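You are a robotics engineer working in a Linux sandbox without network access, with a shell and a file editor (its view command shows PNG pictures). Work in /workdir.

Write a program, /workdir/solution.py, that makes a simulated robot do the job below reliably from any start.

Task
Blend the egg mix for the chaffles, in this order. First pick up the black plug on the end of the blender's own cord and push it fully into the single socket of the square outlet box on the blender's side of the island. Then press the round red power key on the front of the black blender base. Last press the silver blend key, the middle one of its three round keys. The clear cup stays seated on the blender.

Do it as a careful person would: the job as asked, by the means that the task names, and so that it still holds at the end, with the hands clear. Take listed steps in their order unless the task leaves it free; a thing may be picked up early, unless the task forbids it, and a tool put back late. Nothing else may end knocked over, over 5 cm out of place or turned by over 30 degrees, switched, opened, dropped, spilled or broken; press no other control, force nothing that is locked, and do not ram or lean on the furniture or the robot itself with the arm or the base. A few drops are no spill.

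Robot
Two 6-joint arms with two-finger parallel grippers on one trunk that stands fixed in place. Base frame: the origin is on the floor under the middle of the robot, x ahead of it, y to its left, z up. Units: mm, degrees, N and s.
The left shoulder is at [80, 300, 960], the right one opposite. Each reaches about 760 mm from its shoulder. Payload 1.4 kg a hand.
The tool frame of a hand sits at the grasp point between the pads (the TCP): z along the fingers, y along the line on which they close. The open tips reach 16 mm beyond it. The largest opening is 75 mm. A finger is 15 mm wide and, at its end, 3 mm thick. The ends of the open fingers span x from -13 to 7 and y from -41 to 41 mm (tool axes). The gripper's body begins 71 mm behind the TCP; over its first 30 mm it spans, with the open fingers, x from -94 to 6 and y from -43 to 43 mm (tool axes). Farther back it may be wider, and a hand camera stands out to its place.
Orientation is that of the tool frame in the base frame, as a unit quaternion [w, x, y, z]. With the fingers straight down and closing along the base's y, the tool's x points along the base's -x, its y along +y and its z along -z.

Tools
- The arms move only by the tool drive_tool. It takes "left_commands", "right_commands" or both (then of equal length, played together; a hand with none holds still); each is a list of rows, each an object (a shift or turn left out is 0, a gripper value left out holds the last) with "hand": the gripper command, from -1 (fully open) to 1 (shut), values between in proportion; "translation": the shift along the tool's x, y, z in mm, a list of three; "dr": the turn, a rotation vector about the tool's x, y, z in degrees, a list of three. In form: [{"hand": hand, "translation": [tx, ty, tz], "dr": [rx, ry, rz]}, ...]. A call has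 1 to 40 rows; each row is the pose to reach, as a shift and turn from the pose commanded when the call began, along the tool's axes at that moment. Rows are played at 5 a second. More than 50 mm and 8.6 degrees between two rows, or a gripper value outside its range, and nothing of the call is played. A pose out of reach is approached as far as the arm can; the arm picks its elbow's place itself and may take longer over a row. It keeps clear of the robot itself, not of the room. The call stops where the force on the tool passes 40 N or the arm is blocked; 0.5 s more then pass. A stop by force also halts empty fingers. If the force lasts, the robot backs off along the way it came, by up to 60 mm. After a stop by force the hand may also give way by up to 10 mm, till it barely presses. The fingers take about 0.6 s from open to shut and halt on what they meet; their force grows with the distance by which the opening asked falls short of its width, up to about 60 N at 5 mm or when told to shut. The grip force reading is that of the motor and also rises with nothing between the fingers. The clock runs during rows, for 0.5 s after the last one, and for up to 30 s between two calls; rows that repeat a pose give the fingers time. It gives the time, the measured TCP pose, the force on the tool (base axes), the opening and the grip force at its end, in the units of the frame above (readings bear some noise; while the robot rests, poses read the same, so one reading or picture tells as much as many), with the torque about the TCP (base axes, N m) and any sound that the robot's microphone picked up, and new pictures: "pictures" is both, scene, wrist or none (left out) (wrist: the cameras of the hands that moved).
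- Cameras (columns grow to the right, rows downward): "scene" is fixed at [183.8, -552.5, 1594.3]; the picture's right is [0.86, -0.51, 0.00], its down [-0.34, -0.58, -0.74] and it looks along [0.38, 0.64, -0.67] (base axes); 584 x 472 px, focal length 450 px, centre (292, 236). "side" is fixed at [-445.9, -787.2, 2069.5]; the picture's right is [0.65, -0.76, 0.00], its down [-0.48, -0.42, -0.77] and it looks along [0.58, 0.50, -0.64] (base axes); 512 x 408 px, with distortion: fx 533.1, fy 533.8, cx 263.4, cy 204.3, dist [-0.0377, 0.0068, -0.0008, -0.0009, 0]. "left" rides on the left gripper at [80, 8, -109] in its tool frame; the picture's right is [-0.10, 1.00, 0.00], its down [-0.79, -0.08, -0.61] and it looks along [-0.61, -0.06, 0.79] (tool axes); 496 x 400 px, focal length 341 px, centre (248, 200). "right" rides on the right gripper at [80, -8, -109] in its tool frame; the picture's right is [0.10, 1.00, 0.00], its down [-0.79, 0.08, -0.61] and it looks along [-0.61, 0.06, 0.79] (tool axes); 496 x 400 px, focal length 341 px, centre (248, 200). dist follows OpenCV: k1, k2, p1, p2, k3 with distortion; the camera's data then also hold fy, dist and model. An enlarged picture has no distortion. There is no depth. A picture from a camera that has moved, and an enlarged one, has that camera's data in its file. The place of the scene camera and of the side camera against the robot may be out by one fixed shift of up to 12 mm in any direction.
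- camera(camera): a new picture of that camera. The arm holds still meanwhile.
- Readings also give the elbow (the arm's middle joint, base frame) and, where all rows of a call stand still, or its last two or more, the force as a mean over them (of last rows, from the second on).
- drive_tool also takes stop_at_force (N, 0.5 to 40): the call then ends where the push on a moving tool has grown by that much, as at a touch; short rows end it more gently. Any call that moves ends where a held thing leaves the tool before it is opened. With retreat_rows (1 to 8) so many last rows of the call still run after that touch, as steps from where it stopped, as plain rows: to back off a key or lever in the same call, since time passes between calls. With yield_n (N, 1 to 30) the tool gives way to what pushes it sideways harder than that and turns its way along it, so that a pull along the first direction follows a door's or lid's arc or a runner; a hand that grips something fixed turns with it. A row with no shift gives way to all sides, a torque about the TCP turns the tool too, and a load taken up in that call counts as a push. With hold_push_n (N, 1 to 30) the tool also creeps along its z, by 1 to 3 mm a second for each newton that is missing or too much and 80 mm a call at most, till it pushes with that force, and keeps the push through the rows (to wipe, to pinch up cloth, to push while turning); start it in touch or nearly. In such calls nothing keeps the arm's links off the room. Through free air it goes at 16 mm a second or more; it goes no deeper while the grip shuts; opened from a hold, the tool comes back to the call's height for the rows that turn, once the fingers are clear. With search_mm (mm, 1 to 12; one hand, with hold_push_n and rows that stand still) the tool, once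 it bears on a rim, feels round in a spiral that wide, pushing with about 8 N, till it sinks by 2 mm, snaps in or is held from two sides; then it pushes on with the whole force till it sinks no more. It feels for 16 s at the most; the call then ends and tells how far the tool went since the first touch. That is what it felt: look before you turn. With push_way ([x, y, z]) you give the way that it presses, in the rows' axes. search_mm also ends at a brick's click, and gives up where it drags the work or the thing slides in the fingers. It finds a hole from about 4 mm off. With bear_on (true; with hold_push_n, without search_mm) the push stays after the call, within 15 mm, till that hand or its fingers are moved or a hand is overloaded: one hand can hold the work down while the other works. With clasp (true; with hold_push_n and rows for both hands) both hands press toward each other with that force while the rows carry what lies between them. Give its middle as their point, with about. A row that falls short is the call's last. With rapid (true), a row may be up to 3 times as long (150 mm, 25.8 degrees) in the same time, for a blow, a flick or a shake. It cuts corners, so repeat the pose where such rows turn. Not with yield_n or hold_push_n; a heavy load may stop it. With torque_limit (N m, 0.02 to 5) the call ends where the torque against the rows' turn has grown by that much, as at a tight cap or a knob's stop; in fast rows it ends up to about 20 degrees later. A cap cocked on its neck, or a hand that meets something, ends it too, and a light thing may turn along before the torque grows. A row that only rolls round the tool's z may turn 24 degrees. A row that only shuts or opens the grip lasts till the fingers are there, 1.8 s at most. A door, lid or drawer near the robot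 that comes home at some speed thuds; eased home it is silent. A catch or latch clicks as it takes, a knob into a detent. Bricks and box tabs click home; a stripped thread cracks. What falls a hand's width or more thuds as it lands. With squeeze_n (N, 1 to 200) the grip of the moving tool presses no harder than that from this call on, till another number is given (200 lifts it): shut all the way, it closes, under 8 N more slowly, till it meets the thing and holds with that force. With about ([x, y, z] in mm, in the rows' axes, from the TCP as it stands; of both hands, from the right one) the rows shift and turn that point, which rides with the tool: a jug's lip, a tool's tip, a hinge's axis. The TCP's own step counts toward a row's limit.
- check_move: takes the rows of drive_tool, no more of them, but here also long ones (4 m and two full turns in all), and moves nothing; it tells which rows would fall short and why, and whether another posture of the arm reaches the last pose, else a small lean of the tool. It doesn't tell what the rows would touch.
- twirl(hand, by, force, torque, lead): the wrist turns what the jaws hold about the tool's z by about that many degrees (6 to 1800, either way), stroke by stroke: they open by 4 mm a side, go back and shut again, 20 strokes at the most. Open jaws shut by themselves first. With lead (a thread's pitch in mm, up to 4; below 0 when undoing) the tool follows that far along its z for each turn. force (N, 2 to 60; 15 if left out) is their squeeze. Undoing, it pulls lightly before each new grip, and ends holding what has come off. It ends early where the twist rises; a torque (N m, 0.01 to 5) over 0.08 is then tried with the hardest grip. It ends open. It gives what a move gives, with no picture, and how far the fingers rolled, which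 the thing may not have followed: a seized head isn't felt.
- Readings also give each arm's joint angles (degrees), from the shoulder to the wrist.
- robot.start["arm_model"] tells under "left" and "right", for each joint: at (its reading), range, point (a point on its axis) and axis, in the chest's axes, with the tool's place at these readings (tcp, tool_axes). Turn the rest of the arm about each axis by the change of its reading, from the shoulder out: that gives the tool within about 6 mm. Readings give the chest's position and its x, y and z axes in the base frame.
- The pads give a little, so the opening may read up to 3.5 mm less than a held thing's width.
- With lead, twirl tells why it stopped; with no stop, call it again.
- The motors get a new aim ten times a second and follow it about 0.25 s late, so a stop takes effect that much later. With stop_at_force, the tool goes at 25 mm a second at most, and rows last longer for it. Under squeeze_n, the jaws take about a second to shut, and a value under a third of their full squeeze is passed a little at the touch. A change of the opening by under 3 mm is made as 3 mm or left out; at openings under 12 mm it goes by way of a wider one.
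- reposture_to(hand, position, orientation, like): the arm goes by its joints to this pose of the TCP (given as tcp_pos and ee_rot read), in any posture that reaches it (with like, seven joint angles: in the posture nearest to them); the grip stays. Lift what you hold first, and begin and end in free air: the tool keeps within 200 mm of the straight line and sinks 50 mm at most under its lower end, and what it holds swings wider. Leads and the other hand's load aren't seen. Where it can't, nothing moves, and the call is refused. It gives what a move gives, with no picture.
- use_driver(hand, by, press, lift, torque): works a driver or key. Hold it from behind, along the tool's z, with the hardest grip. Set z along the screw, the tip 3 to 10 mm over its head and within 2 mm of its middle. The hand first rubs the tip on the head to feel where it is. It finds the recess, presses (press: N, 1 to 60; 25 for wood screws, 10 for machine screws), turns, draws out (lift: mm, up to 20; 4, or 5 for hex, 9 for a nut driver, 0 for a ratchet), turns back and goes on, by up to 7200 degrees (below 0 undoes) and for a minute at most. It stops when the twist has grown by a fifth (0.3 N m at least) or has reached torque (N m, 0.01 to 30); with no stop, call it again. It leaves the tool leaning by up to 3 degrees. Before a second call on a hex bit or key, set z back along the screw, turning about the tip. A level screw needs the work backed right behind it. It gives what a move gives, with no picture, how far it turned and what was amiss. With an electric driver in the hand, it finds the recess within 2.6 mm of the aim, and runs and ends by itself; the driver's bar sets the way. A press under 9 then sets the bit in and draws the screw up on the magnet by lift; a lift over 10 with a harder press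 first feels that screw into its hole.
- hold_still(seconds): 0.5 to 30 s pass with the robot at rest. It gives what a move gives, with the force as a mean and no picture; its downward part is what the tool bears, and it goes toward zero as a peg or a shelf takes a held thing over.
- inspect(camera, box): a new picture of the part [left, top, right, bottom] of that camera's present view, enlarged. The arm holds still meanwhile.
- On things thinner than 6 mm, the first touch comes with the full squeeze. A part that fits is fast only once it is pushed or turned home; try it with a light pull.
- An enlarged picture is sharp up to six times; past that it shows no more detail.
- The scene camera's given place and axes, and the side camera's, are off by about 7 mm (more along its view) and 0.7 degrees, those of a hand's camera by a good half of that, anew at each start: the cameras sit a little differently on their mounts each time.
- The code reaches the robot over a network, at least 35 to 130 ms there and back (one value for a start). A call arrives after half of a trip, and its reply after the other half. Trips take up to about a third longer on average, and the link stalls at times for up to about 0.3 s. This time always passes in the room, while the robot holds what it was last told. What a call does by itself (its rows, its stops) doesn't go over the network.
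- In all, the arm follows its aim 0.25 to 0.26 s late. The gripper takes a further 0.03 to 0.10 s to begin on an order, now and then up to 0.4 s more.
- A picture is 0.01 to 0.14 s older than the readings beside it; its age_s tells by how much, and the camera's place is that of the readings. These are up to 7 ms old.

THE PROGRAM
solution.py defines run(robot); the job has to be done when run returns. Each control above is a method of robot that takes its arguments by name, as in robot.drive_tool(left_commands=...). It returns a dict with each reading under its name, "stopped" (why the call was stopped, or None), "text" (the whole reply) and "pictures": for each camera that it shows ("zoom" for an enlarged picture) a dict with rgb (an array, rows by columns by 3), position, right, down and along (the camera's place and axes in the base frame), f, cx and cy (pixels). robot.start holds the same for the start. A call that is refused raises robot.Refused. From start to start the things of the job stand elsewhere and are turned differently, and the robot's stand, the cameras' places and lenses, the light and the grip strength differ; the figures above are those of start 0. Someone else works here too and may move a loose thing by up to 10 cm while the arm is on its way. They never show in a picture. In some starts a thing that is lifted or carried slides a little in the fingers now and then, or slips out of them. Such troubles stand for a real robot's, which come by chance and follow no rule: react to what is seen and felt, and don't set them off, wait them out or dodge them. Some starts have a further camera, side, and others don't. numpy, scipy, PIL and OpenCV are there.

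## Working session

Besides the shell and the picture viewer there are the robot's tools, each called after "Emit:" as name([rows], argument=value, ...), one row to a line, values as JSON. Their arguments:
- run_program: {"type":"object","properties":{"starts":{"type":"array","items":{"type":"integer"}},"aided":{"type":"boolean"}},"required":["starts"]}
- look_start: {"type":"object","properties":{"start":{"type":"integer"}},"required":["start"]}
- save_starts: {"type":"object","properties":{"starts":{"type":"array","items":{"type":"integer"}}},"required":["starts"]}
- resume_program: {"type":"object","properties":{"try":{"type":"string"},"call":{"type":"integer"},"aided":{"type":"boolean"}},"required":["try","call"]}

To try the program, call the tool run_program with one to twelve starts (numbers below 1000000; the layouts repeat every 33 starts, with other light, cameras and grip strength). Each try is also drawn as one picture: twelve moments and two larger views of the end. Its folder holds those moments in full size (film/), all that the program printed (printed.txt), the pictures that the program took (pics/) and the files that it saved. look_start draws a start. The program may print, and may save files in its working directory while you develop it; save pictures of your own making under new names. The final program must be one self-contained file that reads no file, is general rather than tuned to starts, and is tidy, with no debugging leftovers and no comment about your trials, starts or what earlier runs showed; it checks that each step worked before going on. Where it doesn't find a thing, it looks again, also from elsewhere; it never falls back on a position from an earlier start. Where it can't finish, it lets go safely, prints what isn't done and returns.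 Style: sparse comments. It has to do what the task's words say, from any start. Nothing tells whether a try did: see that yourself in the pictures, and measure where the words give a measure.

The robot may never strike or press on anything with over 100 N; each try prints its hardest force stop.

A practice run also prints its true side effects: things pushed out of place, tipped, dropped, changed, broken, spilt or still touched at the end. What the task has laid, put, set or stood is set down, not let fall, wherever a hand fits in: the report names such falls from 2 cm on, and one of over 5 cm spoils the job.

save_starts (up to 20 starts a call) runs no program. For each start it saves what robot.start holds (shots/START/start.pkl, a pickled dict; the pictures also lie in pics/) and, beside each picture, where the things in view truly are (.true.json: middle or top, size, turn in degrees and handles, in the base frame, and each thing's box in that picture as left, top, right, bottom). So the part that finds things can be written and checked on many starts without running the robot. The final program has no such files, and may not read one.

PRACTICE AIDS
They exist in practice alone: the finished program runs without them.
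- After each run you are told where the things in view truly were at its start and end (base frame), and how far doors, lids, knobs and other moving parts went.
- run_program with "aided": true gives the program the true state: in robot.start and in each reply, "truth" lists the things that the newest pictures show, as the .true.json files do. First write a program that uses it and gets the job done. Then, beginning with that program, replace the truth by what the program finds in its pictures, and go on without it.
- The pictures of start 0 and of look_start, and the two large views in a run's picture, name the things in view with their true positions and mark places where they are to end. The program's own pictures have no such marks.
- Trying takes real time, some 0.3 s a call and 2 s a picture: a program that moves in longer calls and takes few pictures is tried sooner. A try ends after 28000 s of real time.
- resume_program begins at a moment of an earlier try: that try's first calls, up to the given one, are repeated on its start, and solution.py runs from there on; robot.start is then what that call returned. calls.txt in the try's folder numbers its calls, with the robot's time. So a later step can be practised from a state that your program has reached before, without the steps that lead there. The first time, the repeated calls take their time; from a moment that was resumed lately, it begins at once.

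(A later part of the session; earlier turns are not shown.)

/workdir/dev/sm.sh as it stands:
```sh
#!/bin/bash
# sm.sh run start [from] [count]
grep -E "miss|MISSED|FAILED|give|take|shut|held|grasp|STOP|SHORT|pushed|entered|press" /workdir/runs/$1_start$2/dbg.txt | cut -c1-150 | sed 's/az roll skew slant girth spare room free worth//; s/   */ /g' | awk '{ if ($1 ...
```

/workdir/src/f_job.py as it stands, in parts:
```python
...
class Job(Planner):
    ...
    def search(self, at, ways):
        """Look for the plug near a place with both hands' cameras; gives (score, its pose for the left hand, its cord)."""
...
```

Emit:
run_program(starts=[0,13,20,15,17,2,28,18], aided=true)

```text
start 0: the program ran to its end; ended at 245 s after 183 calls; force stops 0; side effects: none; picture: runs/026_start0/film.png
truly, at the start (base frame, mm): blender plug middle [582.0, 13.0, 947.0], turned -12.0 degrees; socket middle [589.0, 243.0, 948.0], turned 135.0 degrees; power key middle [620.0, -157.0, 1016.0], slid to -0.0 (shut 0.0, open 2.0); blend key middle [647.0, -181.0, 1016.0], slid to -0.0 (shut 0.0, open 2.0); blender cord middle [589.0, 67.0, 933.0]; pulse key middle [674.0, -204.0, 1016.0], slid to -0.0 (shut 0.0, open 2.0); measuring jug middle [712.0, 316.0, 986.0], turned 135.0 degrees; blender base middle [704.0, -109.0, 1020.0], turned 139.0 degrees; blender lid middle [721.0, -96.0, 1107.0], turned 139.0 degrees
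truly, at the end (base frame, mm): blender plug middle [589.0, 243.0, 974.0], turned 135.0 degrees; socket middle [589.0, 243.0, 948.0], turned 135.0 degrees; power key middle [620.0, -157.0, 1016.0], slid to -0.0 (shut 0.0, open 2.0); blend key middle [647.0, -181.0, 1016.0], slid to -0.0 (shut 0.0, open 2.0); pulse key middle [674.0, -204.0, 1016.0], slid to -0.0 (shut 0.0, open 2.0); blender lid middle [721.0, -96.0, 1107.0], turned 139.0 degrees; blender base middle [704.0, -109.0, 1020.0], turned 139.0 degrees; measuring jug middle [712.0, 316.0, 986.0], turned 135.0 degrees; blender cup middle [721.0, -96.0, 1195.0], turned 139.0 degrees; blender cord middle [671.0, 120.0, 944.0]
truly, parts that move: power key slides from 0 (shut) to 2 (open) mm: -0 at the start, -0 to -0 on the way, -0 at the end; blend key slides from 0 (shut) to 2 (open) mm: -0 at the start, -0 to -0 on the way, -0 at the end; pulse key slides from 0 (shut) to 2 (open) mm: -0 at the start, -0 to -0 on the way, -0 at the end

start 13: the program ran to its end; ended at 361 s after 265 calls; force stops 0; side effects: none; picture: runs/026_start13/film.png
truly, at the start (base frame, mm): blender plug middle [669.0, 80.0, 947.0], turned -31.0 degrees; socket middle [660.0, 313.0, 948.0], turned 135.0 degrees; power key middle [691.0, -86.0, 1016.0], slid to -0.0 (shut 0.0, open 2.0); blend key middle [718.0, -110.0, 1016.0], slid to -0.0 (shut 0.0, open 2.0); blender cord middle [685.0, 137.0, 936.0]; pulse key middle [745.0, -134.0, 1016.0], slid to -0.0 (shut 0.0, open 2.0); measuring jug middle [783.0, 387.0, 986.0], turned 135.0 degrees
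truly, at the end (base frame, mm): blender plug middle [660.0, 314.0, 974.0], turned 135.0 degrees; socket middle [660.0, 313.0, 948.0], turned 135.0 degrees; power key middle [691.0, -86.0, 1016.0], slid to -0.0 (shut 0.0, open 2.0); blend key middle [718.0, -110.0, 1016.0], slid to -0.0 (shut 0.0, open 2.0); pulse key middle [745.0, -134.0, 1016.0], slid to -0.0 (shut 0.0, open 2.0); blender cord middle [742.0, 192.0, 943.0]
truly, parts that move: power key slides from 0 (shut) to 2 (open) mm: -0 at the start, -0 to -0 on the way, -0 at the end; blend key slides from 0 (shut) to 2 (open) mm: -0 at the start, -0 to -0 on the way, -0 at the end; pulse key slides from 0 (shut) to 2 (open) mm: -0 at the start, -0 to -0 on the way, -0 at the end

start 20: the program ran to its end; ended at 291 s after 202 calls; force stops 0; side effects: none; picture: runs/026_start20/film.png
truly, at the start (base frame, mm): blender plug middle [612.0, 57.0, 947.0], turned 9.0 degrees; socket middle [624.0, 278.0, 948.0], turned 135.0 degrees; power key middle [655.0, -122.0, 1016.0], slid to -0.0 (shut 0.0, open 2.0); blend key middle [682.0, -145.0, 1016.0], slid to -0.0 (shut 0.0, open 2.0); blender cord middle [614.0, 101.0, 929.0]; pulse key middle [710.0, -169.0, 1016.0], slid to -0.0 (shut 0.0, open 2.0); measuring jug middle [747.0, 351.0, 986.0], turned 135.0 degrees; blender base middle [740.0, -74.0, 1020.0], turned 139.0 degrees
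truly, at the end (base frame, mm): blender plug middle [624.0, 279.0, 978.0], turned 135.0 degrees; socket middle [624.0, 278.0, 948.0], turned 135.0 degrees; power key middle [655.0, -122.0, 1016.0], slid to -0.0 (shut 0.0, open 2.0); blend key middle [682.0, -145.0, 1016.0], slid to -0.0 (shut 0.0, open 2.0); pulse key middle [710.0, -169.0, 1016.0], slid to -0.0 (shut 0.0, open 2.0); blender lid middle [756.0, -60.0, 1107.0], turned 139.0 degrees; blender cup middle [756.0, -60.0, 1195.0], turned 139.0 degrees; blender base middle [740.0, -74.0, 1020.0], turned 139.0 degrees; blender cord middle [703.0, 161.0, 947.0]
truly, parts that move: power key slides from 0 (shut) to 2 (open) mm: -0 at the start, -0 to -0 on the way, -0 at the end; blend key slides from 0 (shut) to 2 (open) mm: -0 at the start, -0 to -0 on the way, -0 at the end; pulse key slides from 0 (shut) to 2 (open) mm: -0 at the start, -0 to -0 on the way, -0 at the end
Not done: the plug was not found

start 15: the program ran to its end; ended at 164 s after 129 calls; force stops 0; side effects: none; picture: runs/026_start15/film.png
truly, at the start (base frame, mm): blender plug middle [600.0, 139.0, 929.0], turned 33.0 degrees; socket middle [624.0, 349.0, 948.0], turned 135.0 degrees; power key middle [655.0, -51.0, 1016.0], slid to -0.0 (shut 0.0, open 2.0); blend key middle [682.0, -75.0, 1016.0], slid to -0.0 (shut 0.0, open 2.0); blender cord middle [669.0, 151.0, 928.0]; measuring jug middle [747.0, 422.0, 986.0], turned 135.0 degrees; pulse key middle [710.0, -98.0, 1016.0], slid to -0.0 (shut 0.0, open 2.0)
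truly, at the end (base frame, mm): blender plug middle [624.0, 349.0, 974.0], turned 135.0 degrees; socket middle [624.0, 349.0, 948.0], turned 135.0 degrees; power key middle [651.0, -25.0, 1016.0], slid to -0.0 (shut 0.0, open 2.0); blend key middle [674.0, -52.0, 1016.0], slid to -0.0 (shut 0.0, open 2.0); blender cord middle [670.0, 243.0, 950.0]; pulse key middle [698.0, -79.0, 1016.0], slid to -0.0 (shut 0.0, open 2.0); measuring jug middle [747.0, 422.0, 986.0], turned 135.0 degrees
truly, parts that move: power key slides from 0 (shut) to 2 (open) mm: -0 at the start, -0 to -0 on the way, -0 at the end; blend key slides from 0 (shut) to 2 (open) mm: -0 at the start, -0 to -0 on the way, -0 at the end; pulse key slides from 0 (shut) to 2 (open) mm: -0 at the start, -0 to -0 on the way, -0 at the end

start 17: the program ran to its end; ended at 382 s after 310 calls; force stops 0; side effects: blender cup was pushed out of place; picture: runs/026_start17/film.png
truly, at the start (base frame, mm): blender plug middle [640.0, 163.0, 928.0], turned 53.0 degrees; socket middle [624.0, 349.0, 948.0], turned 135.0 degrees; power key middle [655.0, -51.0, 1016.0], slid to -0.0 (shut 0.0, open 2.0); blend key middle [682.0, -75.0, 1016.0], slid to -0.0 (shut 0.0, open 2.0); blender cord middle [688.0, 162.0, 931.0]; measuring jug middle [747.0, 422.0, 986.0], turned 135.0 degrees; pulse key middle [710.0, -98.0, 1016.0], slid to -0.0 (shut 0.0, open 2.0)
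truly, at the end (base frame, mm): blender plug middle [624.0, 349.0, 974.0], turned 135.0 degrees; socket middle [624.0, 349.0, 948.0], turned 135.0 degrees; power key middle [695.0, -5.0, 1016.0], slid to -0.0 (shut 0.0, open 2.0); blend key middle [717.0, -33.0, 1016.0], slid to -0.0 (shut 0.0, open 2.0); blender cord middle [715.0, 241.0, 1000.0]; measuring jug middle [747.0, 422.0, 986.0], turned 135.0 degrees; pulse key middle [740.0, -61.0, 1016.0], slid to -0.0 (shut 0.0, open 2.0)
truly, parts that move: power key slides from 0 (shut) to 2 (open) mm: -0 at the start, -0 to -0 on the way, -0 at the end; blend key slides from 0 (shut) to 2 (open) mm: -0 at the start, -0 to -0 on the way, -0 at the end; pulse key slides from 0 (shut) to 2 (open) mm: -0 at the start, -0 to -0 on the way, -0 at the end

start 2: the program ran to its end; ended at 193 s after 156 calls; force stops 4, the hardest at 40 N; side effects: none; picture: runs/026_start2/film.png
truly, at the start (base frame, mm): blender plug middle [597.0, 56.0, 947.0], turned -122.0 degrees; socket middle [589.0, 313.0, 948.0], turned 135.0 degrees; power key middle [620.0, -86.0, 1016.0], slid to -0.0 (shut 0.0, open 2.0); blend key middle [647.0, -110.0, 1016.0], slid to -0.0 (shut 0.0, open 2.0); blender cord middle [659.0, 114.0, 937.0]; measuring jug middle [712.0, 387.0, 986.0], turned 135.0 degrees; pulse key middle [674.0, -134.0, 1016.0], slid to -0.0 (shut 0.0, open 2.0); blender base middle [704.0, -38.0, 1020.0], turned 139.0 degrees
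truly, at the end (base frame, mm): blender plug middle [589.0, 314.0, 974.0], turned 135.0 degrees; socket middle [589.0, 313.0, 948.0], turned 135.0 degrees; power key middle [630.0, -71.0, 1016.0], slid to -0.0 (shut 0.0, open 2.0); blend key middle [655.0, -96.0, 1016.0], slid to -0.0 (shut 0.0, open 2.0); pulse key middle [681.0, -122.0, 1016.0], slid to -0.0 (shut 0.0, open 2.0); blender cord middle [687.0, 194.0, 954.0]; measuring jug middle [712.0, 387.0, 986.0], turned 135.0 degrees; blender lid middle [733.0, -18.0, 1107.0], turned 135.0 degrees; blender base middle [718.0, -29.0, 1020.0], turned 135.0 degrees; blender cup middle [733.0, -18.0, 1195.0], turned 135.0 degrees
truly, parts that move: power key slides from 0 (shut) to 2 (open) mm: -0 at the start, -0 to -0 on the way, -0 at the end; blend key slides from 0 (shut) to 2 (open) mm: -0 at the start, -0 to -0 on the way, -0 at the end; pulse key slides from 0 (shut) to 2 (open) mm: -0 at the start, -0 to -0 on the way, -0 at the end

start 28: the program ran to its end; ended at 228 s after 131 calls; force stops 0; side effects: none; picture: runs/026_start28/film.png
truly, at the start (base frame, mm): blender plug middle [569.0, 7.0, 930.0], turned -109.0 degrees; socket middle [660.0, 313.0, 948.0], turned 135.0 degrees; power key middle [691.0, -86.0, 1016.0], slid to -0.0 (shut 0.0, open 2.0); blend key middle [718.0, -110.0, 1016.0], slid to -0.0 (shut 0.0, open 2.0); blender cord middle [631.0, 98.0, 890.0]; pulse key middle [745.0, -134.0, 1016.0], slid to -0.0 (shut 0.0, open 2.0); measuring jug middle [783.0, 387.0, 986.0], turned 135.0 degrees
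truly, at the end (base frame, mm): blender plug middle [578.0, -52.0, 924.0], turned -141.0 degrees; socket middle [660.0, 313.0, 948.0], turned 135.0 degrees; power key middle [691.0, -86.0, 1016.0], slid to -0.0 (shut 0.0, open 2.0); blend key middle [718.0, -110.0, 1016.0], slid to -0.0 (shut 0.0, open 2.0); blender cord middle [637.0, 99.0, 892.0]; pulse key middle [745.0, -134.0, 1016.0], slid to -0.0 (shut 0.0, open 2.0); measuring jug middle [783.0, 387.0, 986.0], turned 135.0 degrees
truly, parts that move: power key slides from 0 (shut) to 2 (open) mm: -0 at the start, -0 to -0 on the way, -0 at the end; blend key slides from 0 (shut) to 2 (open) mm: -0 at the start, -0 to -0 on the way, -0 at the end; pulse key slides from 0 (shut) to 2 (open) mm: -0 at the start, -0 to -0 on the way, -0 at the end
Not done: row 1 steps farther than a row can; nothing moved

start 18: the program ran to its end; ended at 363 s after 304 calls; force stops 1, the hardest at 40 N; side effects: none; picture: runs/026_start18/film.png
truly, at the start (base frame, mm): blender plug middle [540.0, -25.0, 929.0], turned 129.0 degrees; socket middle [624.0, 278.0, 948.0], turned 135.0 degrees; power key middle [655.0, -122.0, 1016.0], slid to -0.0 (shut 0.0, open 2.0); blend key middle [682.0, -145.0, 1016.0], slid to -0.0 (shut 0.0, open 2.0); blender cord middle [583.0, 52.0, 879.0]; pulse key middle [710.0, -169.0, 1016.0], slid to -0.0 (shut 0.0, open 2.0); measuring jug middle [747.0, 351.0, 986.0], turned 135.0 degrees; blender base middle [740.0, -74.0, 1020.0], turned 139.0 degrees
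truly, at the end (base frame, mm): blender plug middle [624.0, 278.0, 974.0], turned 135.0 degrees; socket middle [624.0, 278.0, 948.0], turned 135.0 degrees; power key middle [655.0, -121.0, 1016.0], slid to -0.0 (shut 0.0, open 2.0); blend key middle [682.0, -144.0, 1016.0], slid to -0.0 (shut 0.0, open 2.0); blender cord middle [627.0, 152.0, 936.0]; pulse key middle [709.0, -168.0, 1016.0], slid to -0.0 (shut 0.0, open 2.0); measuring jug middle [747.0, 351.0, 986.0], turned 135.0 degrees
truly, parts that move: power key slides from 0 (shut) to 2 (open) mm: -0 at the start, -0 to -0 on the way, -0 at the end; blend key slides from 0 (shut) to 2 (open) mm: -0 at the start, -0 to -0 on the way, -0 at the end; pulse key slides from 0 (shut) to 2 (open) mm: -0 at the start, -0 to -0 on the way, -0 at the end
```

```bash
cd /workdir; for s in 2 15 17; do echo ===== $s; dev/sm.sh 026 $s 1 200 | grep -vE "press|grasp" | cut -c1-135 | head -44; done
```

```text
===== 2
[14.7 -10.5 81.
[1.4 -1.7 36.2][-2.3-0.7 15.2] [0.2 1.9 -1.
50s shut 29.6 | true [596. 55. 947.] -121.0 5
 held [-0. -0.7 18.6] 69.1 [ 1. 0. -0.] twist 7.88
 give L [ -57. 81. -101.] R [ 55. 85. 100.] cord [ 0.6 0.8 -0.1] hook [-0.2 0. -1. ] pad -12.0 7
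 held [ 0.4 0.6 18.6] 68.29 [ 1. 0. -0.] twist 17.22
[-0.1-0.6 98.5] [0.3 -1.9 36.1]
STOP right stopped in row 3 (right hand): the force on the tool passed its limit at 40 N (the readings are from after the stop); the co
[-1.90.8 16.7] 
STOP right stopped in row 2 (right hand): the force on the tool passed its limit at 40 N (the readings are from after the stop); the co
[1.4 -1.4 12.2]
STOP right stopped in row 2 (right hand): the force on the tool passed its limit at 40 N (the readings are from after the stop); the co
[1.41.1 5.9] [-0.71.1 0.9] 
81s shut 22.2 | true [ 571. 55. 1018.] -10.0 95
 held [ 0.2 -1.7 -9.5] -179.68 [-1. 0. 0.] twist 31.42
 take L [ -76. 60. -118.] R [55. 85. 40.] cord [ 0.6 0.8 -0.1] hook [ 0.6 -0.5 -0.6] [-167. -61. 123.] 20
 held [ 0.3 -0.6 -11.3] -179.24 [-1. 0. 0.] twist -44.6
[-17.1-1.1 109. ]
SHORT left [ 13.7 -9.1 -29.7 1.7 6.1 -2.1] [ 6.4 60.3 18.8 70.5 34.2 52.9] [ -83. 58. -114.] [ 23. 22. 21. 20. 18. -100. -100.] {'sto
STOP left stopped in row 2 (left hand): the force on the tool passed its limit at 40 N (the readings are from after the stop); the comm
[23.1 -15. 35.9][-0.919.2 24.3] [0.3 -6.1 0.6][-2.9-3.7 -0.4] 
112s shut 18.9 | true [543. 30. 999.] 134.0 102
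SHORT right [ 7.9 -0.3 33.8 3.1 -5.5 -0.6] [ 21.3 23.3 107.3 -30.2 56.6 37.8] [54. 87. 41.] [49. 49. 49.] {'stops so far': '4, the hard
 held [ 4.4 0.8 17.4] 57.16 [-0.1 1. 0. ] twist -54.87
SHORT left [ -5. 3.6 -27.3 0.5 4.2 0.6] [-12.8 27. 81. 27.2 43.9 -41.9] [-44. 57. 3.] [38. 38. 38. 38. 38. 39. 39. 40. 41. 41. 42. 3
142s entered rel [ 0.3 -1.1 11.4] yaw -0.1 lean [-0.2 0.5] | true [-0.7 0.7 12.5] 135.0 1
pushed 28 snap nan
===== 15
[8.5 16.1 64.1]
[0.9 0.7 45.5][-1.83.6 10.2] [-3.44. 0.2] 
44s shut 4.2 | true [601. 138. 930.] 35.0 65
 held [ 2.9 0.7 58.7] 42.76 [ 0.3 -1. -0.1] twist -192.94
 give L [ -67. 66. -144.] R [ 70. 100. 40.] cord [ 0.1 1. -0.2] hook [-0.8 0.2 0.6] pad -14.01 3
 held [ 3. 0.5 59. ] 41.55 [ 0.2 -1. -0. ] twist -185.61
[-23.3-45.5 81.2] [1.3 0.9 40.5]
SHORT right [ -5.6 18.1 -13.5 -0.8 3.1 0.7] [ 21.1 57.5 65.5 -46.6 39.9 66.1] [72. 97. 58.] [35. 35.] {}
[9.8 0.8 15.4]
SHORT right [ -8.2 17.9 -17.8 -1.4 4.4 1.8] [ 22.8 59.1 62.1 -44.7 42. 65.6] [73. 96. 59.] [36. 36. 36.] {}
SHORT right [ -8.5 15.8 -21.6 -1.6 4.6 2.1] [ 23. 59.3 60.9 -43. 41.3 65.9] [74. 95. 60.] [35. 35.] {}
SHORT right [ -8.7 13.9 -25.3 -1.8 5. 2.3] [ 23. 59.3 61.1 -43. 41.3 65.8] [74. 95. 61.] [34. 34.] {}
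[4. -3.4 -4.[2.8 -3.2 -3.1]
73s shut 22.5 | true [ 575. 129. 1040.] -4.0 95
 held [-0. -1. -9.8] -158.03 [1. 0. 0.] twist -170.16
 take L [-46. 82. -96.] R [ 55. 85. 100.] cord [ 0.2 1. -0. ] hook [ 0.2 -0. 1. ] [-169. -61. 125.] 30
SHORT right [ 4.9 -17.3 33.4 2.2 -5.2 -2.6] [ 22. 45.6 86.7 -37.1 51.7 100.2] [ 58. 90. 100.] [36. 38. 36. 31. 27. 22. 18. 18.] {}
 held [-0. -1.6 -9.7] -156.77 [1. 0. 0.] twist -140.76
[25.4 -11.4 41.6][1.6 -7.7 37.1][-2.80.8 12.8] [-0.9-1.4 -1. ]
92s shut 29.4 | true [ 563. 85. 1051.] 136.0 87
 held [-0.3 0.9 17.8] 58.11 [-1. 0.1 0. ] twist -147.18
SHORT left [ -6.1 0.9 -25.1 0.4 3.7 -0.2] [ 4.1 30.6 77.9 19.7 127.7 27.1] [42. 58. 2.] [46. 46. 46. 46. 46. 46. 46. 47. 47. 48. 48. 46
119s entered rel [-0.7 -0.1 11.6] yaw -0.5 lean [0.2 0.2] | true [ 0. 0. 12.5] 135.0 0
pushed 28 snap -0.31
===== 17
[3.4 33. 75.6]
[1.7 -3. 29.7][1.8 1.8 11.7][2.1 1.7 -2.8]
74s shut 4.9 | true [641. 163. 930.] 52.0 64
 held [ 7.2 -0.5 65.1] 15.12 [ 0.3 -0.9 -0.1] twist -176.75
 give L [-71. 77. -85.] R [ 85. 85. -20.] cord [-0.1 0.9 0.3] hook [-0.9 0.1 -0.3] pad -12.4 1
 held [ 8.8 -8.7 64.6] 12.4 [ 0.1 -1. -0.3] twist -227.89
[-14.636.1 38.2] 
SHORT right [-23.8 -1.3 -5.4 -2.8 11.4 16.2] [ 15.4 72.4 37.2 -79.6 3.1 60.7] [119. 94. 12.] [-100. -100. -100.] {}
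SHORT right [-35.2 -0.7 -11.5 -4.5 17.8 24.4] [ 15.4 74.1 34.9 -81.2 3.1 63.3] [127. 96. 19.] [-100. -100. -100.] {}
[-1.929.1 44.6] 
MISSED the plug went out of sight
SHORT right [ 7.8 15. 14.8 41.7 -86.9 8.9] [ 18.9 86.2 18.5 -80.9 9.8 113.7] [131. 94. -49.] [-100. -100. -100.] {}
SHORT right [ 23.2 -50.3 3. 41.8 -87.1 8.7] [ 18.7 86.3 18.3 -81.8 9.8 115. ] [131. 94. -49.] [-100. -100. -100. -100. -100. -100.] {}
SHORT right [-139.9 -325.2 66.3 -79.6 2.4 -66.7] [ 18.6 79.5 33.3 -85.7 9.9 111.7] [ 4. 34. 6.] [ 8. 15. 20. 25. 30. 33. 35. 38. 41. 43
 give L [-63. 90. -2.] R [ 55. 100. 100.] cord [-0.6 0.7 0.2] hook [-0. 0.2 -1. ] pad -12.9 2
 held [ 0.1 0.3 67.5] 17.28 [ 0.3 -0.9 -0.4] twist 72.78
SHORT right [ 5.1 -10.4 -130.8 9.2 5.2 2.6] [ 13.1 42.1 103. -87.5 45.3 117.1] [ 61. 118. 103.] [ 9. 15. 19. 16. 13. 9. 
SHORT right [ 32.5 42.1 -87.4 9.1 3.5 2.4] [ 13.4 44. 102.6 -87.6 45.8 117.5] [ 61. 118. 103.] [-100. -100. -100. -100. -100.] {}
[-21.1-97.2 84.2] 
SHORT right [ 45. 59.5 -81.3 19.9 10. 1.8] [ 14. 45.4 101.5 -87.6 46.9 117.6] [ 53. 124. 117.] [-100. -100. -100. -100. -100. -100. -10
SHORT right [ 42.9 55.2 -75.9 19.4 9.3 2.3] [ 14.8 46.5 100.6 -87.6 48.4 117.6] [ 53. 124. 117.] [-100. -100. -100. -100. -100. -100. -
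SHORT right [ 40.6 50. -71.3 19. 8.8 2.5] [ 15.5 47.6 99.9 -87.6 49.5 117.6] [ 53. 124. 117.] [-100. -100. -100. -100. -100. -100. -100
[-19.8-80.4 72.3] 
SHORT right [ 9.5 18.2 -23.6 7.8 21. 9.8] [ 19.5 69.5 70.5 -88.3 54.3 117.7] [ 60. 117. 118.] [ -3. -2. -2. -1. -0. 0. -100. -1
SHORT right [ 2.6 10.2 -20.7 6.3 21.8 12.9] [ 20.9 72.5 66.1 -87.8 58.3 116.1] [ 60. 117. 118.] [ -3. -1. 0. -100. -100. -100. -100.] {
SHORT right [ 3.8 15.9 -38.6 12. 45.1 25.8] [ 21.1 74.9 62.1 -87.4 57.9 115.7] [ 63. 112. 142.] [-100. -100. -100. -100. -100. -100. -1
[2.8 -21.7 10.8]
SHORT right [ 1.5 9.2 -21. 16.6 41.7 25.6] [ 22.5 77.3 55.2 -80. 58.3 114.6] [ 62. 115. 143.] [-100. -100. -100. -100. -100. -100. -100
STOP right stopped in row 5 (right hand): the arm was blocked (hand on something outside); the commanded pose is now the measured one
[2.9 -19. -2.8]
STOP right stopped in row 3 (right hand): the arm was blocked (hand on something outside); the commanded pose is now the measured one
STOP right stopped in row 4 (right hand): the arm was blocked (hand on something outside); the commanded pose is now the measured one
STOP right stopped in row 3 (right hand): the arm was blocked (hand on something outside); the commanded pose is now the measured one
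[1.3 -25.6 -14.7]
SHORT right [ -1.5 10.3 -32. 7.9 21.3 14.6] [ 22.7 85.1 42. -84.8 63.6 117.3] [ 56. 127. 120.] [ 2. 1. 1. 1. -100. -100. -100. -1
SHORT right [ -2.2 11.8 -29. 7.5 19.7 15.6] [ 23.1 84.2 44.3 -85.2 65.2 117.5] [ 56. 127. 120.] [ 0. 0. 0. -100. -100. -100. -100.] {
SHORT right [ -0.9 11.8 -29.1 7.1 19.9 15.8] [ 23.2 84.5 44. -85.8 65.7 117.5] [ 56. 127. 120.] [ -0. 0. 0. -100. -100. -100. -100.] {
[11.1 -27.3 -21.5]
STOP right stopped in row 3 (right hand): the arm was blocked (hand on something outside); the commanded pose is now the measured one
SHORT right [ -7. 10.7 -29.7 4.5 18.4 9.9] [ 23.5 81.1 51.3 -88. 67.4 117.5] [ 51. 124. 118.] [-100. -100. -100. -100. -100.] {'stops s
SHORT right [ -6.5 9.7 -27.8 4.7 17.6 9.8] [ 23.7 80.4 52.9 -88. 67.5 117.5] [ 51. 124. 118.] [-100. -100. -100. -100. -100.] {'stops s
MISSED the plug gives way before the fingers
SHORT right [-33.4 -43.2 -42.7 0.2 -0.3 -0. ] [ 23.7 80.3 53.3 -88.1 67.5 117.5] [ 54. 131. 97.] [-100. -100. -100. -100. -100. -100.] 
 give L [ -75. 80. -126.] R [85. 85. 20.] cord [0.2 0.9 0.3] hook [-0.9 0.1 0.3] pad -12.4 2
```

```bash
cd /workdir; cat > dev/err.py <<'EOF'
import re,sys,glob,numpy as np
np.set_printoptions(precision=0,suppress=True,linewidth=200)
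for f in sorted(glob.glob(f'/workdir/runs/{sys.argv[1]}_*/dbg.txt')):
    last={}; print(f.split('/')[3])
    for l in open(f):
        m=re.search(r'see (left|right) (\S+).*ERR \[(.*?)\] RAW \[(.*?)\] \[(.*?)\]',l)
        if not m or float(m[2])<.7: continue
        e,r,d=(np.array(m[i].split(),float) for i in (3,4,5))
        if m[1] in last and abs(last[m[1]]-d).max()<25: continue
        last[m[1]]=d
        print('  ',m[1][0],d,'ERR',e,int(np.linalg.norm(e)),'RAW',r,int(np.linalg.norm(r)))
EOF
python dev/err.py 026 | head -90
```

```text
026_start0
   l [-30.  43.  -0.] ERR [11. -5. -6.] 13 RAW [11. -6. -6.] 14
   l [ -77.   65. -117.] ERR [ 4. -2.  2.] 4 RAW [ 5. -2.  2.] 5
   r [57. 92. 39.] ERR [-8. 16. 10.] 20 RAW [-2.  8. 13.] 15
   r [ 57.  88. -82.] ERR [ 2.  7. 17.] 18 RAW [-6.  6. 20.] 21
   r [ 46. 101.  89.] ERR [ 6. 14. 20.] 25 RAW [ 9.  6. 17.] 19
   l [-42.  80. -97.] ERR [ 4. -2.  4.] 6 RAW [ 4. -1.  5.] 6
   r [36. 85. 37.] ERR [-3. 12. 15.] 19 RAW [-2.  5. 19.] 19
   l [ -81.   73. -135.] ERR [ 4. -3. -2.] 4 RAW [ 5. -2. -2.] 5
026_start13
   l [-62.  71.  15.] ERR [-11.   6.  15.] 19 RAW [-12.   6.  40.] 41
   l [-47.  90. -67.] ERR [-11.  -3.   9.] 14 RAW [-4.  3.  7.] 8
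   r [67. 88. -0.] ERR [ 9. -5.  2.] 10 RAW [11.  1. -7.] 12
   r [ 55.  84. -79.] ERR [ 1. 13. -2.] 13 RAW [11. 14. -5.] 18
   l [-41.  81. -97.] ERR [-7. -8. 15.] 18 RAW [-2. -1.  8.] 8
   r [56. 88. 95.] ERR [15. -8. -9.] 19 RAW [11.  2. -7.] 13
   r [56. 85. 41.] ERR [11. -7.  2.] 13 RAW [10.  1. -4.] 10
   l [ -65.   72. -135.] ERR [-1. -4. 13.] 13 RAW [-0. -1.  3.] 3
026_start15
   l [-11.  59. -88.] ERR [ -6. -11.  18.] 22 RAW [-4. -3. 20.] 21
   l [ -63.   63. -143.] ERR [-17.  -9.   3.] 19 RAW [-7.  4. 12.] 14
   r [76. 97. 46.] ERR [ 27. -13. -11.] 31 RAW [ 16.  -1. -19.] 24
   r [ 59.  87. 103.] ERR [ 23. -13. -15.] 30 RAW [ 19.  -6. -12.] 23
   l [-41.  83. -96.] ERR [-13. -11.  -0.] 17 RAW [-15.  -0.  15.] 21
026_start17
   l [-15.  58. -91.] ERR [-1.  3. -4.] 5 RAW [-0. -1. -5.] 5
   l [-63.  89.  -2.] ERR [ 0.  2. -2.] 2 RAW [ 3. -0. -4.] 5
   r [ 62. 112.  95.] ERR [ 7. -4. -2.] 8 RAW [3. 2. 3.] 4
   l [ -76.   80. -127.] ERR [ 6.  4. -2.] 7 RAW [ 4. -0. -2.] 4
   r [88. 94.  7.] ERR [9. 6. 7.] 12 RAW [6. 9. 3.] 10
   r [ 54.  82. -78.] ERR [ 4. -2. -1.] 4 RAW [ 6. -3. -2.] 6
   l [-38.  80. -97.] ERR [ 6.  3. -4.] 7 RAW [ 6. -1. -5.] 8
   r [ 62.  88. 105.] ERR [ 9. -2. -4.] 10 RAW [ 8. -0.  0.] 7
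   r [58. 85. 43.] ERR [ 4. -1.  4.] 5 RAW [3. 1. 4.] 4
   l [ -68.   73. -138.] ERR [ 6.  4. -4.] 7 RAW [ 4. -1. -4.] 5
026_start18
   l [-10.  36.   1.] ERR [4. 8. 2.] 9 RAW [ 1.  9. -4.] 9
   l [-67.  91.  87.] ERR [10. -6. -9.] 14 RAW [12. -8. -9.] 16
   r [ 51. 114.  -5.] ERR [10.  0. -3.] 10 RAW [16.  8. -9.] 19
   l [-70.  85.  38.] ERR [ 7. -6. -4.] 9 RAW [ 9. -8. -6.] 13
   r [73. 84. 42.] ERR [16. -6. -2.] 17 RAW [ 9.  3. -9.] 12
   l [-82.  80. -58.] ERR [13.  6.  6.] 14 RAW [10.  1.  3.] 10
   l [ -76.   50. -121.] ERR [ -0.   6. -18.] 19 RAW [ -3.   3. -18.] 18
   l [ -76.   79. -112.] ERR [ 8.  4. -2.] 9 RAW [ 6. -1. -1.] 5
026_start2
   l [-30.  67.   0.] ERR [-5. -6. 15.] 16 RAW [-4. -6. 24.] 25
   l [ -53.   80. -100.] ERR [-20. -19.  16.] 32 RAW [-14.  -1.  15.] 20
   r [ 55.  86. 101.] ERR [-14.   8.  11.] 19 RAW [-10.  -0.  12.] 15
   r [55. 87. 40.] ERR [-5.  3.  8.] 9 RAW [-5. -2. 13.] 13
   l [ -86.   61. -122.] ERR [-12. -17.  17.] 27 RAW [ 2. -4. 12.] 12
026_start20
   l [-24.  48.   2.] ERR [4. 4. 1.] 5 RAW [ 4.  8. -8.] 11
   l [ -69.   76. -110.] ERR [13.  6. -8.] 16 RAW [ 9. -0. -9.] 12
   r [72. 92. 37.] ERR [-9.  0.  2.] 9 RAW [-6.  0.  6.] 8
   r [ 59.  85. -78.] ERR [-3.  1.  9.] 9 RAW [-4.  2.  9.] 9
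   r [52. 84. 99.] ERR [-10.   3.  10.] 14 RAW [-6.  2.  9.] 11
   r [55. 88. -0.] ERR [-4.  0.  8.] 9 RAW [-3.  1.  9.] 9
026_start28
   l [ 3. 40. 31.] ERR [ 3.  6. -0.] 6 RAW [ 1.  9. -7.] 11
   l [-18.  31.  -0.] ERR [3. 6. 2.] 6 RAW [ 2.  6. -6.] 8
```

```bash
cd /workdir; ls runs/026_start2/film runs/026_start15/film | tr '\n' ' '; grep survey runs/026_*/dbg.txt | cut -c6-90; python - <<'EOF'
import cv2,glob,numpy as np
def f(r,t):
    fs=glob.glob(f'/workdir/runs/{r}/film/*.png'); return cv2.imread(min(fs,key=lambda p:abs(int(p.split('_')[-1][:-5])-t)))
ims=[f('026_start2',72),f('026_start2',105),f('026_start15',66)]
print([i.shape for i in ims]); cv2.imwrite('/workdir/view/a.png',np.hstack(ims))
EOF
```

```text
runs/026_start15/film: 00_0s.png 01_13s.png 02_34s.png 03_45s.png 04_57s.png 05_68s.png 06_86s.png 07_101s.png 08_113s.png 09_132s.png 10_155s.png 11_164s.png  runs/026_start2/film: 00_0s.png 01_16s.png 02_28s.png 03_49s.png 04_64s.png 05_79s.png 06_91s.png 07_109s.png 08_126s.png 09_155s.png 10_174s.png 11_193s.png 026_start0/dbg.txt:8s  survey S [3.  3.6] -42.6 K [-0.5  5. ] -40.1
026_start13/dbg.txt:9s  survey S [ 1.  -0.6] -45.2 K [2.  1.5] -42.1
026_start15/dbg.txt:8s  survey S [ 4.1 -1.8] -45.5 K [ 3.9 -2.7] -42.5
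026_start17/dbg.txt:8s  survey S [ 2.3 -1.8] -45.2 K [ 6.1 -9.6] -44.8
026_start18/dbg.txt:8s  survey S [2.  0.4] -45.0 K [-0.  -3.1] -41.8
026_start2/dbg.txt:8s  survey S [ 2.  -5.7] -47.2 K [-2.8  2.5] -40.9
026_start20/dbg.txt:8s  survey S [ 0.9 -9.2] -47.9 K [-3.7  2.2] -41.3
026_start28/dbg.txt:9s  survey S [ 3.3 -7.8] -46.6 K [-3.1  4.5] -41.0
[(400, 640, 3), (400, 640, 3), (400, 640, 3)]
```

View /workdir/view/a.png

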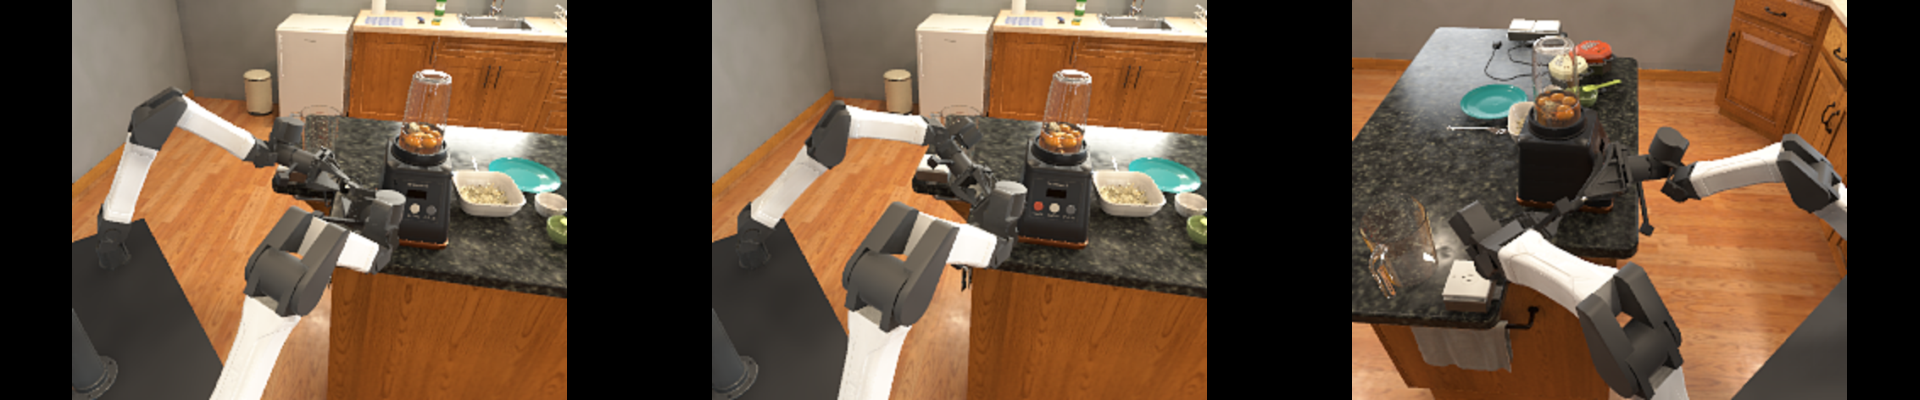

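```bash
cd /workdir; for s in 20 28 18 13 0; do echo ===== $s; dev/sm.sh 026 $s 1 200 | grep -vE "press|^\[|SHORT" | cut -c1-125 | head -36; done
```

```text
===== 20
 grasp az -26 tilt 50 roll 0 at 59 skew 2 slant 50 girth 9 spare 32 room 62 free 14 sight 0.9 worth -12 twist 131
 grasp az -26 tilt 50 roll 0 at 59 skew 1 slant 45 girth 9 spare 40 room 68 free 13 sight 0.9 worth -12 twist 133
 grasp az -26 tilt 50 roll 0 at 59 skew 0 slant 45 girth 9 spare 40 room 68 free 11 sight 0.9 worth -13 twist 137
34s shut 4.4 | true [613. 61. 948.] -6.0 4
 held [ 0.7 -0.4 60.5] 46.92 [-0.3 -1. 0. ] twist 122.11
 give L [ -66. 77. -110.] R [70. 85. 40.] cord [ 0.3 0.9 -0.1] hook [-0.7 0.3 0.6] pad -12.0 4
 held [-0.2 -1.1 61.2] 42.07 [-0.2 -1. -0. ] twist 151.34
56s shut 22.6 | true [ 541. 39. 1051.] -22.0 93
 held [ -0.1 0.6 -10.3] 179.82 [ 1. -0. 0.] twist 148.44
 take L [ -68. 84. -100.] R [ 55. 85. -80.] cord [ 0.6 0.8 -0.1] hook [-0.2 0. -1. ] [-166. -60. 124.] 30
 held [-0.1 1.1 -9.7] 179.42 [ 1. -0. 0.] twist 19.58
76s shut 29.3 | true [ 589. -2. 1029.] -6.0 96
 held [ 0.5 1.8 18.8] 57.77 [ 1. -0. -0.] twist 21.36
 give L [-68. 87. -99.] R [ 55. 85. 100.] cord [ 0.6 0.8 -0.1] hook [-0.2 0. -1. ] pad -12.0 8
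 held [ 0.3 1.7 18.8] 58.4 [ 1. -0. -0.] twist 14.03
104s shut 22.3 | true [ 569. -2. 1046.] -11.0 96
 held [ 0.3 -0.2 -11.2] -179.91 [-1. -0. -0.] twist 17.04
 take L [-67. 93. -94.] R [55. 85. 0.] cord [ 0.6 0.8 -0.1] hook [ 0.8 -0.6 0. ] [-166. -59. 124.] 20
 held [ 0.1 -0.5 -11.3] 179.48 [-1. -0. -0.] twist -85.27
125s shut 19.1 | true [ 586. 5. 1029.] 144.0 93
 held [-0.4 0.7 17.7] 59.29 [-0. 1. 0.] twist -84.73
154s entered rel [ 1. 0.7 10.8] yaw -0.9 lean [-1.2 0.8] | true [ 0. 0. 11.5] 134.0 1
STOP left stopped in row 15 (left hand): the arm was blocked; the commanded pose is now the measured one
pushed 28 nan
pushed 31 3.99
MISSED the plug slipped out of the fingers
FAILED the plug was not found
===== 28
 grasp az 2 tilt 42 roll 30 at 18 skew 17 slant -52 girth 20 spare 20 room 2 free 20 sight 0.4 worth -29 twist 78
 grasp az -18 tilt 34 roll 0 at 44 skew 1 slant -57 girth 9 spare 21 room 5 free 9 sight 0.4 worth -42 twist 77
 grasp az -18 tilt 34 roll 0 at 44 skew 1 slant -59 girth 9 spare 21 room 4 free 8 sight 0.4 worth -33 twist 78
38s shut 10.1 | true [569. 7. 930.] -109.0 93
 held [ 3.5 13.7 65.1] -45.4 [ 0.9 -0.3 -0.1] twist 44.61
 give L [-66. 83. 81.] R [ 70. 85. -60.] cord [ 0.3 0.9 -0.1] hook [ 0.5 -0.1 0.9] pad -12.0 6
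 held [-26.5 -6.2 61.2] -50.08 [1. 0.2 0. ] twist -163.91
MISSED the plug went out of sight
 give L [-69. 65. 57.] R [ 70. 85. -60.] cord [ 0.3 0.9 -0.1] hook [ 0.5 -0.1 0.9] pad -12.0 7
 held [-27.2 -25.8 52.5] -50.06 [0.8 0.6 0. ] twist -159.15
MISSED the plug went out of sight
 give L [-63. 55. 51.] R [ 55. 85. 100.] cord [ 0.2 1. -0. ] hook [ 0.2 -0. 1. ] pad -14.01 7
 held [-24.2 -30.2 73.1] -48.83 [0.6 0.8 0.1] twist -148.82
MISSED the plug went out of sight
 give L [-54. 51. 38.] R [ 70. 85. -80.] cord [-0.1 1. -0. ] hook [0.2 0. 1. ] pad -12.4 7
 held [-29.4 -22. 65. ] -45.12 [0.8 0.6 0.2] twist -112.2
MISSED the plug went out of sight
 give L [-56. 47. 35.] R [ 70. 85. -60.] cord [-0. 1. 0.1] hook [ 0.5 -0.1 0.9] pad -12.4 7
 held [-28.9 -28.9 60.6] -48.9 [0.6 0.8 0.2] twist -125.83
MISSED the plug went out of sight
 give L [-65. 52. 34.] R [ 55. 85. -80.] cord [ 0.2 1. -0. ] hook [ 0.2 -0. 1. ] pad -12.4 7
 held [-39.3 -56. 52.3] -63.09 [0.5 0.8 0.4] twist -164.85
MISSED the plug went out of sight
 give L [-37. 40. 32.] R [ 70. 85. -80.] cord [-0.1 1. -0. ] hook [0.2 0. 1. ] pad -12.4 7
STOP left stopped in row 4 (left hand): the arm was blocked (hand on the other arm); the commanded pose is now the measured o
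 held [-55.6 -57.6 79.8] -66.61 [0.5 0.9 0.1] twist -118.31
FAILED row 1 steps farther than a row can; nothing moved
===== 18
 grasp az -10 tilt 38 roll 0 at 19 skew 15 slant -57 girth 20 spare 21 room 7 free 21 sight 0.5 worth -14 twist 142
 grasp az -10 tilt 38 roll 0 at 18 skew 15 slant -59 girth 20 spare 21 room 5 free 21 sight 0.5 worth -15 twist 143
 grasp az -10 tilt 38 roll 0 at 18 skew 15 slant -59 girth 20 spare 21 room 5 free 21 sight 0.5 worth -15 twist 143
38s shut 18.9 | true [541. -27. 929.] -177.0 94
 held [-0.9 -0.1 18. ] -56.01 [ 0. -1. -0.] twist 122.44
 give L [-69. 91. 87.] R [55. 85. 0.] cord [ 0.6 0.8 -0.1] hook [ 0.8 -0.6 -0. ] pad -12.0 6
 held [-4.2 -1.1 28.7] -33.42 [ 0. -1. -0.] twist -61.39
MISSED the plug went out of sight
 give L [-77. 93. 86.] R [70. 85. -0.] cord [ 0.3 0.9 -0.1] hook [ 0.9 -0.3 -0. ] pad -12.0 7
 held [-4.2 -1.1 27.9] -33.46 [ 0.1 -1. -0. ] twist -68.55
STOP right stopped in row 4 (right hand): the arm was blocked (hand on something outside); the commanded pose is now the meas
MISSED the plug gives way before the fingers
 give L [-72. 87. 39.] R [70. 85. 40.] cord [ 0. 0.9 -0.4] hook [ 0.7 -0.3 -0.6] pad -14.01 7
 held [-4.2 -1. 28.8] -33.53 [ 0.1 -1. -0. ] twist -4.78
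MISSED the plug went out of sight
 give L [-72. 87. 39.] R [70. 85. 40.] cord [ 0. 0.9 -0.4] hook [ 0.7 -0.3 -0.6] pad -14.01 7
 held [-4.2 -0.9 29. ] -33.57 [ 0. -1. -0.] twist -5.33
151s shut 22.2 | true [ 539. 49. 1040.] 136.0 127
 held [ 0.2 -1.1 -13.1] -155.21 [-1. 0. -0.] twist -32.08
 take L [ -76. 55. -150.] R [55. 85. 60.] cord [ 0.2 0.9 -0.3] hook [ 0.4 -0.4 -0.9] [-217. -50. 131.] 20
 held [ 0.2 -0.6 -13.4] -155.01 [-1. -0. -0.] twist 2.47
STOP left stopped in row 25 (left hand): the force on the tool passed its limit at 40 N (the readings are from after the stop
186s shut 0.0 | true [ 564. 36. 1069.] 141.0 96
MISSED the fingers did not close squarely on the plug
 take L [ -76. 55. -149.] R [55. 85. 60.] cord [ 0.2 0.9 -0.3] hook [ 0.4 -0.4 -0.9] [-217. -49. 131.] 20
 held [ 0.3 0.3 -13.8] -176.02 [-1. 0.1 -0. ] twist -16.22
MISSED the plug gives way before the fingers
 take L [ -71. 76. -110.] R [55. 85. 20.] cord [ 0.6 0.8 -0.2] hook [ 0.7 -0.6 -0.4] [-167. -56. 123.] 20
 held [ 0.1 -0.5 -12.6] -176.63 [-1. 0.1 -0. ] twist -58.75
243s shut 19.2 | true [ 600. -33. 1001.] 133.0 105
 held [-5.7 0.1 19.7] 60.12 [ 0. 1. -0.] twist -66.96
271s entered rel [ 1.2 0.3 10.6] yaw 0.0 lean [-0.3 0.2] | true [ 0. 0. 11.5] 134.0 1
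STOP left stopped in row 13 (left hand): the arm was blocked; the commanded pose is now the measured one
pushed 28 4.55
pushed 31 snap nan
===== 13
 grasp az -50 tilt 66 roll 15 at 59 skew 1 slant 62 girth 9 spare 45 room 37 free 14 sight 1.0 worth -14 twist 100
 grasp az -62 tilt 70 roll 15 at 59 skew 2 slant 55 girth 9 spare 21 room 22 free 11 sight 1.0 worth -23 twist 82
 grasp az -62 tilt 70 roll 15 at 59 skew 0 slant 56 girth 9 spare 32 room 25 free 14 sight 1.0 worth -14 twist 88
48s shut 0.0 | true [669. 80. 947.] -31.0 1
MISSED the fingers did not close squarely on the plug
 grasp az -50 tilt 58 roll 0 at 59 skew 5 slant 56 girth 9 spare 25 room 43 free 12 sight 1.0 worth -15 twist 101
 grasp az -50 tilt 58 roll 0 at 59 skew 3 slant 55 girth 9 spare 23 room 53 free 11 sight 1.0 worth -16 twist 100
 grasp az -50 tilt 58 roll 0 at 59 skew 5 slant 52 girth 9 spare 25 room 58 free 13 sight 0.9 worth -14 twist 106
MISSED the plug gives way before the fingers
 grasp az -54 tilt 62 roll 0 at 59 skew 6 slant 60 girth 9 spare 30 room 48 free 13 sight 1.0 worth -14 twist 100
 grasp az -54 tilt 62 roll 0 at 59 skew 3 slant 58 girth 9 spare 28 room 46 free 14 sight 1.0 worth -13 twist 101
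 grasp az -54 tilt 62 roll 0 at 59 skew 6 slant 63 girth 9 spare 30 room 46 free 13 sight 1.0 worth -15 twist 97
185s shut 4.4 | true [667. 79. 948.] -41.0 1
 held [ 4.4 0. 61.5] 63.0 [-0.2 -1. 0. ] twist 87.55
 give L [-48. 89. -67.] R [70. 85. -0.] cord [0.3 0.9 0.3] hook [-0.9 0.3 0. ] pad -12.4 4
 held [ 4.5 -1.6 60.5] 66.68 [-0.1 -1. -0.1] twist 108.08
209s shut 22.4 | true [ 602. 87. 1049.] -18.0 68
 held [ 0.3 -5.8 -26.3] 158.83 [1. 0. 0.] twist 115.45
 take L [-47. 83. -99.] R [ 55. 85. -80.] cord [ 0.2 1. -0.1] hook [-0.2 -0. -1. ] [-183. -50. 125.] 30
 held [ -0.1 -3.9 -24.9] 154.46 [ 1. -0. 0.] twist 45.03
232s shut 29.2 | true [ 622. 36. 1045.] -14.0 90
 held [ 0.4 1.6 21. ] 58.72 [ 1. -0.1 -0. ] twist 30.0
 give L [-42. 83. -95.] R [ 55. 85. 100.] cord [ 0.2 1. -0. ] hook [-0.2 0. -1. ] pad -14.01 8
 held [ 0.4 3.4 21.2] 58.25 [1. 0. 0.] twist 37.8
258s shut 22.4 | true [ 622. 48. 1029.] -7.0 90
 held [ 0.3 -1.2 -14. ] -155.41 [-1. -0. -0.] twist 50.61
 take L [ -68. 71. -135.] R [55. 85. 40.] cord [ 0.3 0.9 -0.4] hook [ 0.6 -0.5 -0.6] [-216. -49. 129.] 20
 held [ 0.3 0.6 -14.9] -152.61 [-1. -0. 0.] twist -19.28
283s shut 19.2 | true [ 583. 89. 1037.] 143.0 114
 held [ 3.6 0.6 19.4] 60.94 [-0.1 1. 0. ] twist -27.25
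320s entered rel [0.8 0.9 8. ] yaw -0.7 lean [0.5 0.7] | true [-0.7 0.7 9.5] 134.0 1
STOP left stopped in row 15 (left hand): the arm was blocked; the commanded pose is now the measured one
pushed 28 snap 0.35
===== 0
 grasp az -30 tilt 42 roll 0 at 59 skew 4 slant 41 girth 9 spare 20 room 71 free 13 sight 0.9 worth -13 twist 120
 grasp az -30 tilt 46 roll 0 at 59 skew 6 slant 46 girth 9 spare 30 room 63 free 13 sight 0.9 worth -16 twist 123
 grasp az -30 tilt 46 roll 0 at 59 skew 4 slant 45 girth 9 spare 34 room 69 free 14 sight 0.9 worth -13 twist 121
40s shut 3.7 | true [581. 12. 947.] -17.0 1
 held [ 2.2 -3.2 59.7] 55.3 [-0.4 -0.9 -0. ] twist 123.89
 give L [ -77. 64. -117.] R [55. 85. 60.] cord [ 0.6 0.8 -0.1] hook [-0.4 0.3 0.9] pad -12.0 4
 held [-3.6 -0.3 58.1] 47.04 [-0.1 -1. -0. ] twist 141.72
64s shut 22.2 | true [ 545. -27. 1034.] -24.0 86
 held [ -0.4 -1.4 -11.9] -179.81 [ 1. -0. 0.] twist 139.54
 take L [ -68. 84. -100.] R [ 55. 85. -80.] cord [ 0.6 0.8 -0.1] hook [-0.2 0. -1. ] [-167. -58. 124.] 30
 held [ -0.3 -0.8 -11.2] 179.73 [ 1. -0. 0.] twist 18.13
84s shut 29.1 | true [ 550. -41. 1018.] -13.0 95
 held [ 0.3 0.6 20.2] 57.84 [ 1. 0. -0.] twist 24.48
 give L [ -68. 84. -100.] R [ 55. 85. 100.] cord [ 0.6 0.8 -0.1] hook [-0.2 0. -1. ] pad -12.0 8
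 held [ 0.2 0.5 20.3] 58.28 [ 1. 0. -0.] twist 14.2
MISSED the plug went out of sight
 give L [ -68. 84. -100.] R [ 55. 85. 100.] cord [ 0.6 0.8 -0.1] hook [-0.2 0. -1. ] pad -12.0 8
 held [ 0.3 0.7 20.3] 58.32 [ 1. 0. -0.] twist 14.71
MISSED the plug gives way before the fingers
 give L [-43. 80. -97.] R [ 55. 85. 100.] cord [ 0.2 1. -0. ] hook [-0.2 0. -1. ] pad -14.01 8
 held [ 0.2 0.6 20.3] 59.35 [1. 0. 0.] twist 40.29
166s shut 22.2 | true [ 536. -25. 1034.] -19.0 89
 held [ 0.5 -1. -14.1] -154.41 [-1. -0. -0.] twist 35.52
 take L [ -82. 72. -136.] R [40. 85. 40.] cord [ 0.5 0.8 -0.4] hook [ 0.5 -0.6 -0.6] [-213. -48. 129.] 20
 held [ 0.4 0.2 -14.4] -152.9 [-1. -0. -0.] twist -38.34
184s shut 19.0 | true [ 524. -6. 1024.] 123.0 117
 held [-1.6 0.2 19.4] 59.25 [-0. 1. -0.] twist -36.73
210s entered rel [-0.6 -0. 8.9] yaw -0.7 lean [-0.3 0.6] | true [0. 0. 8.5] 135.0 0
pushed 28 snap nan
```

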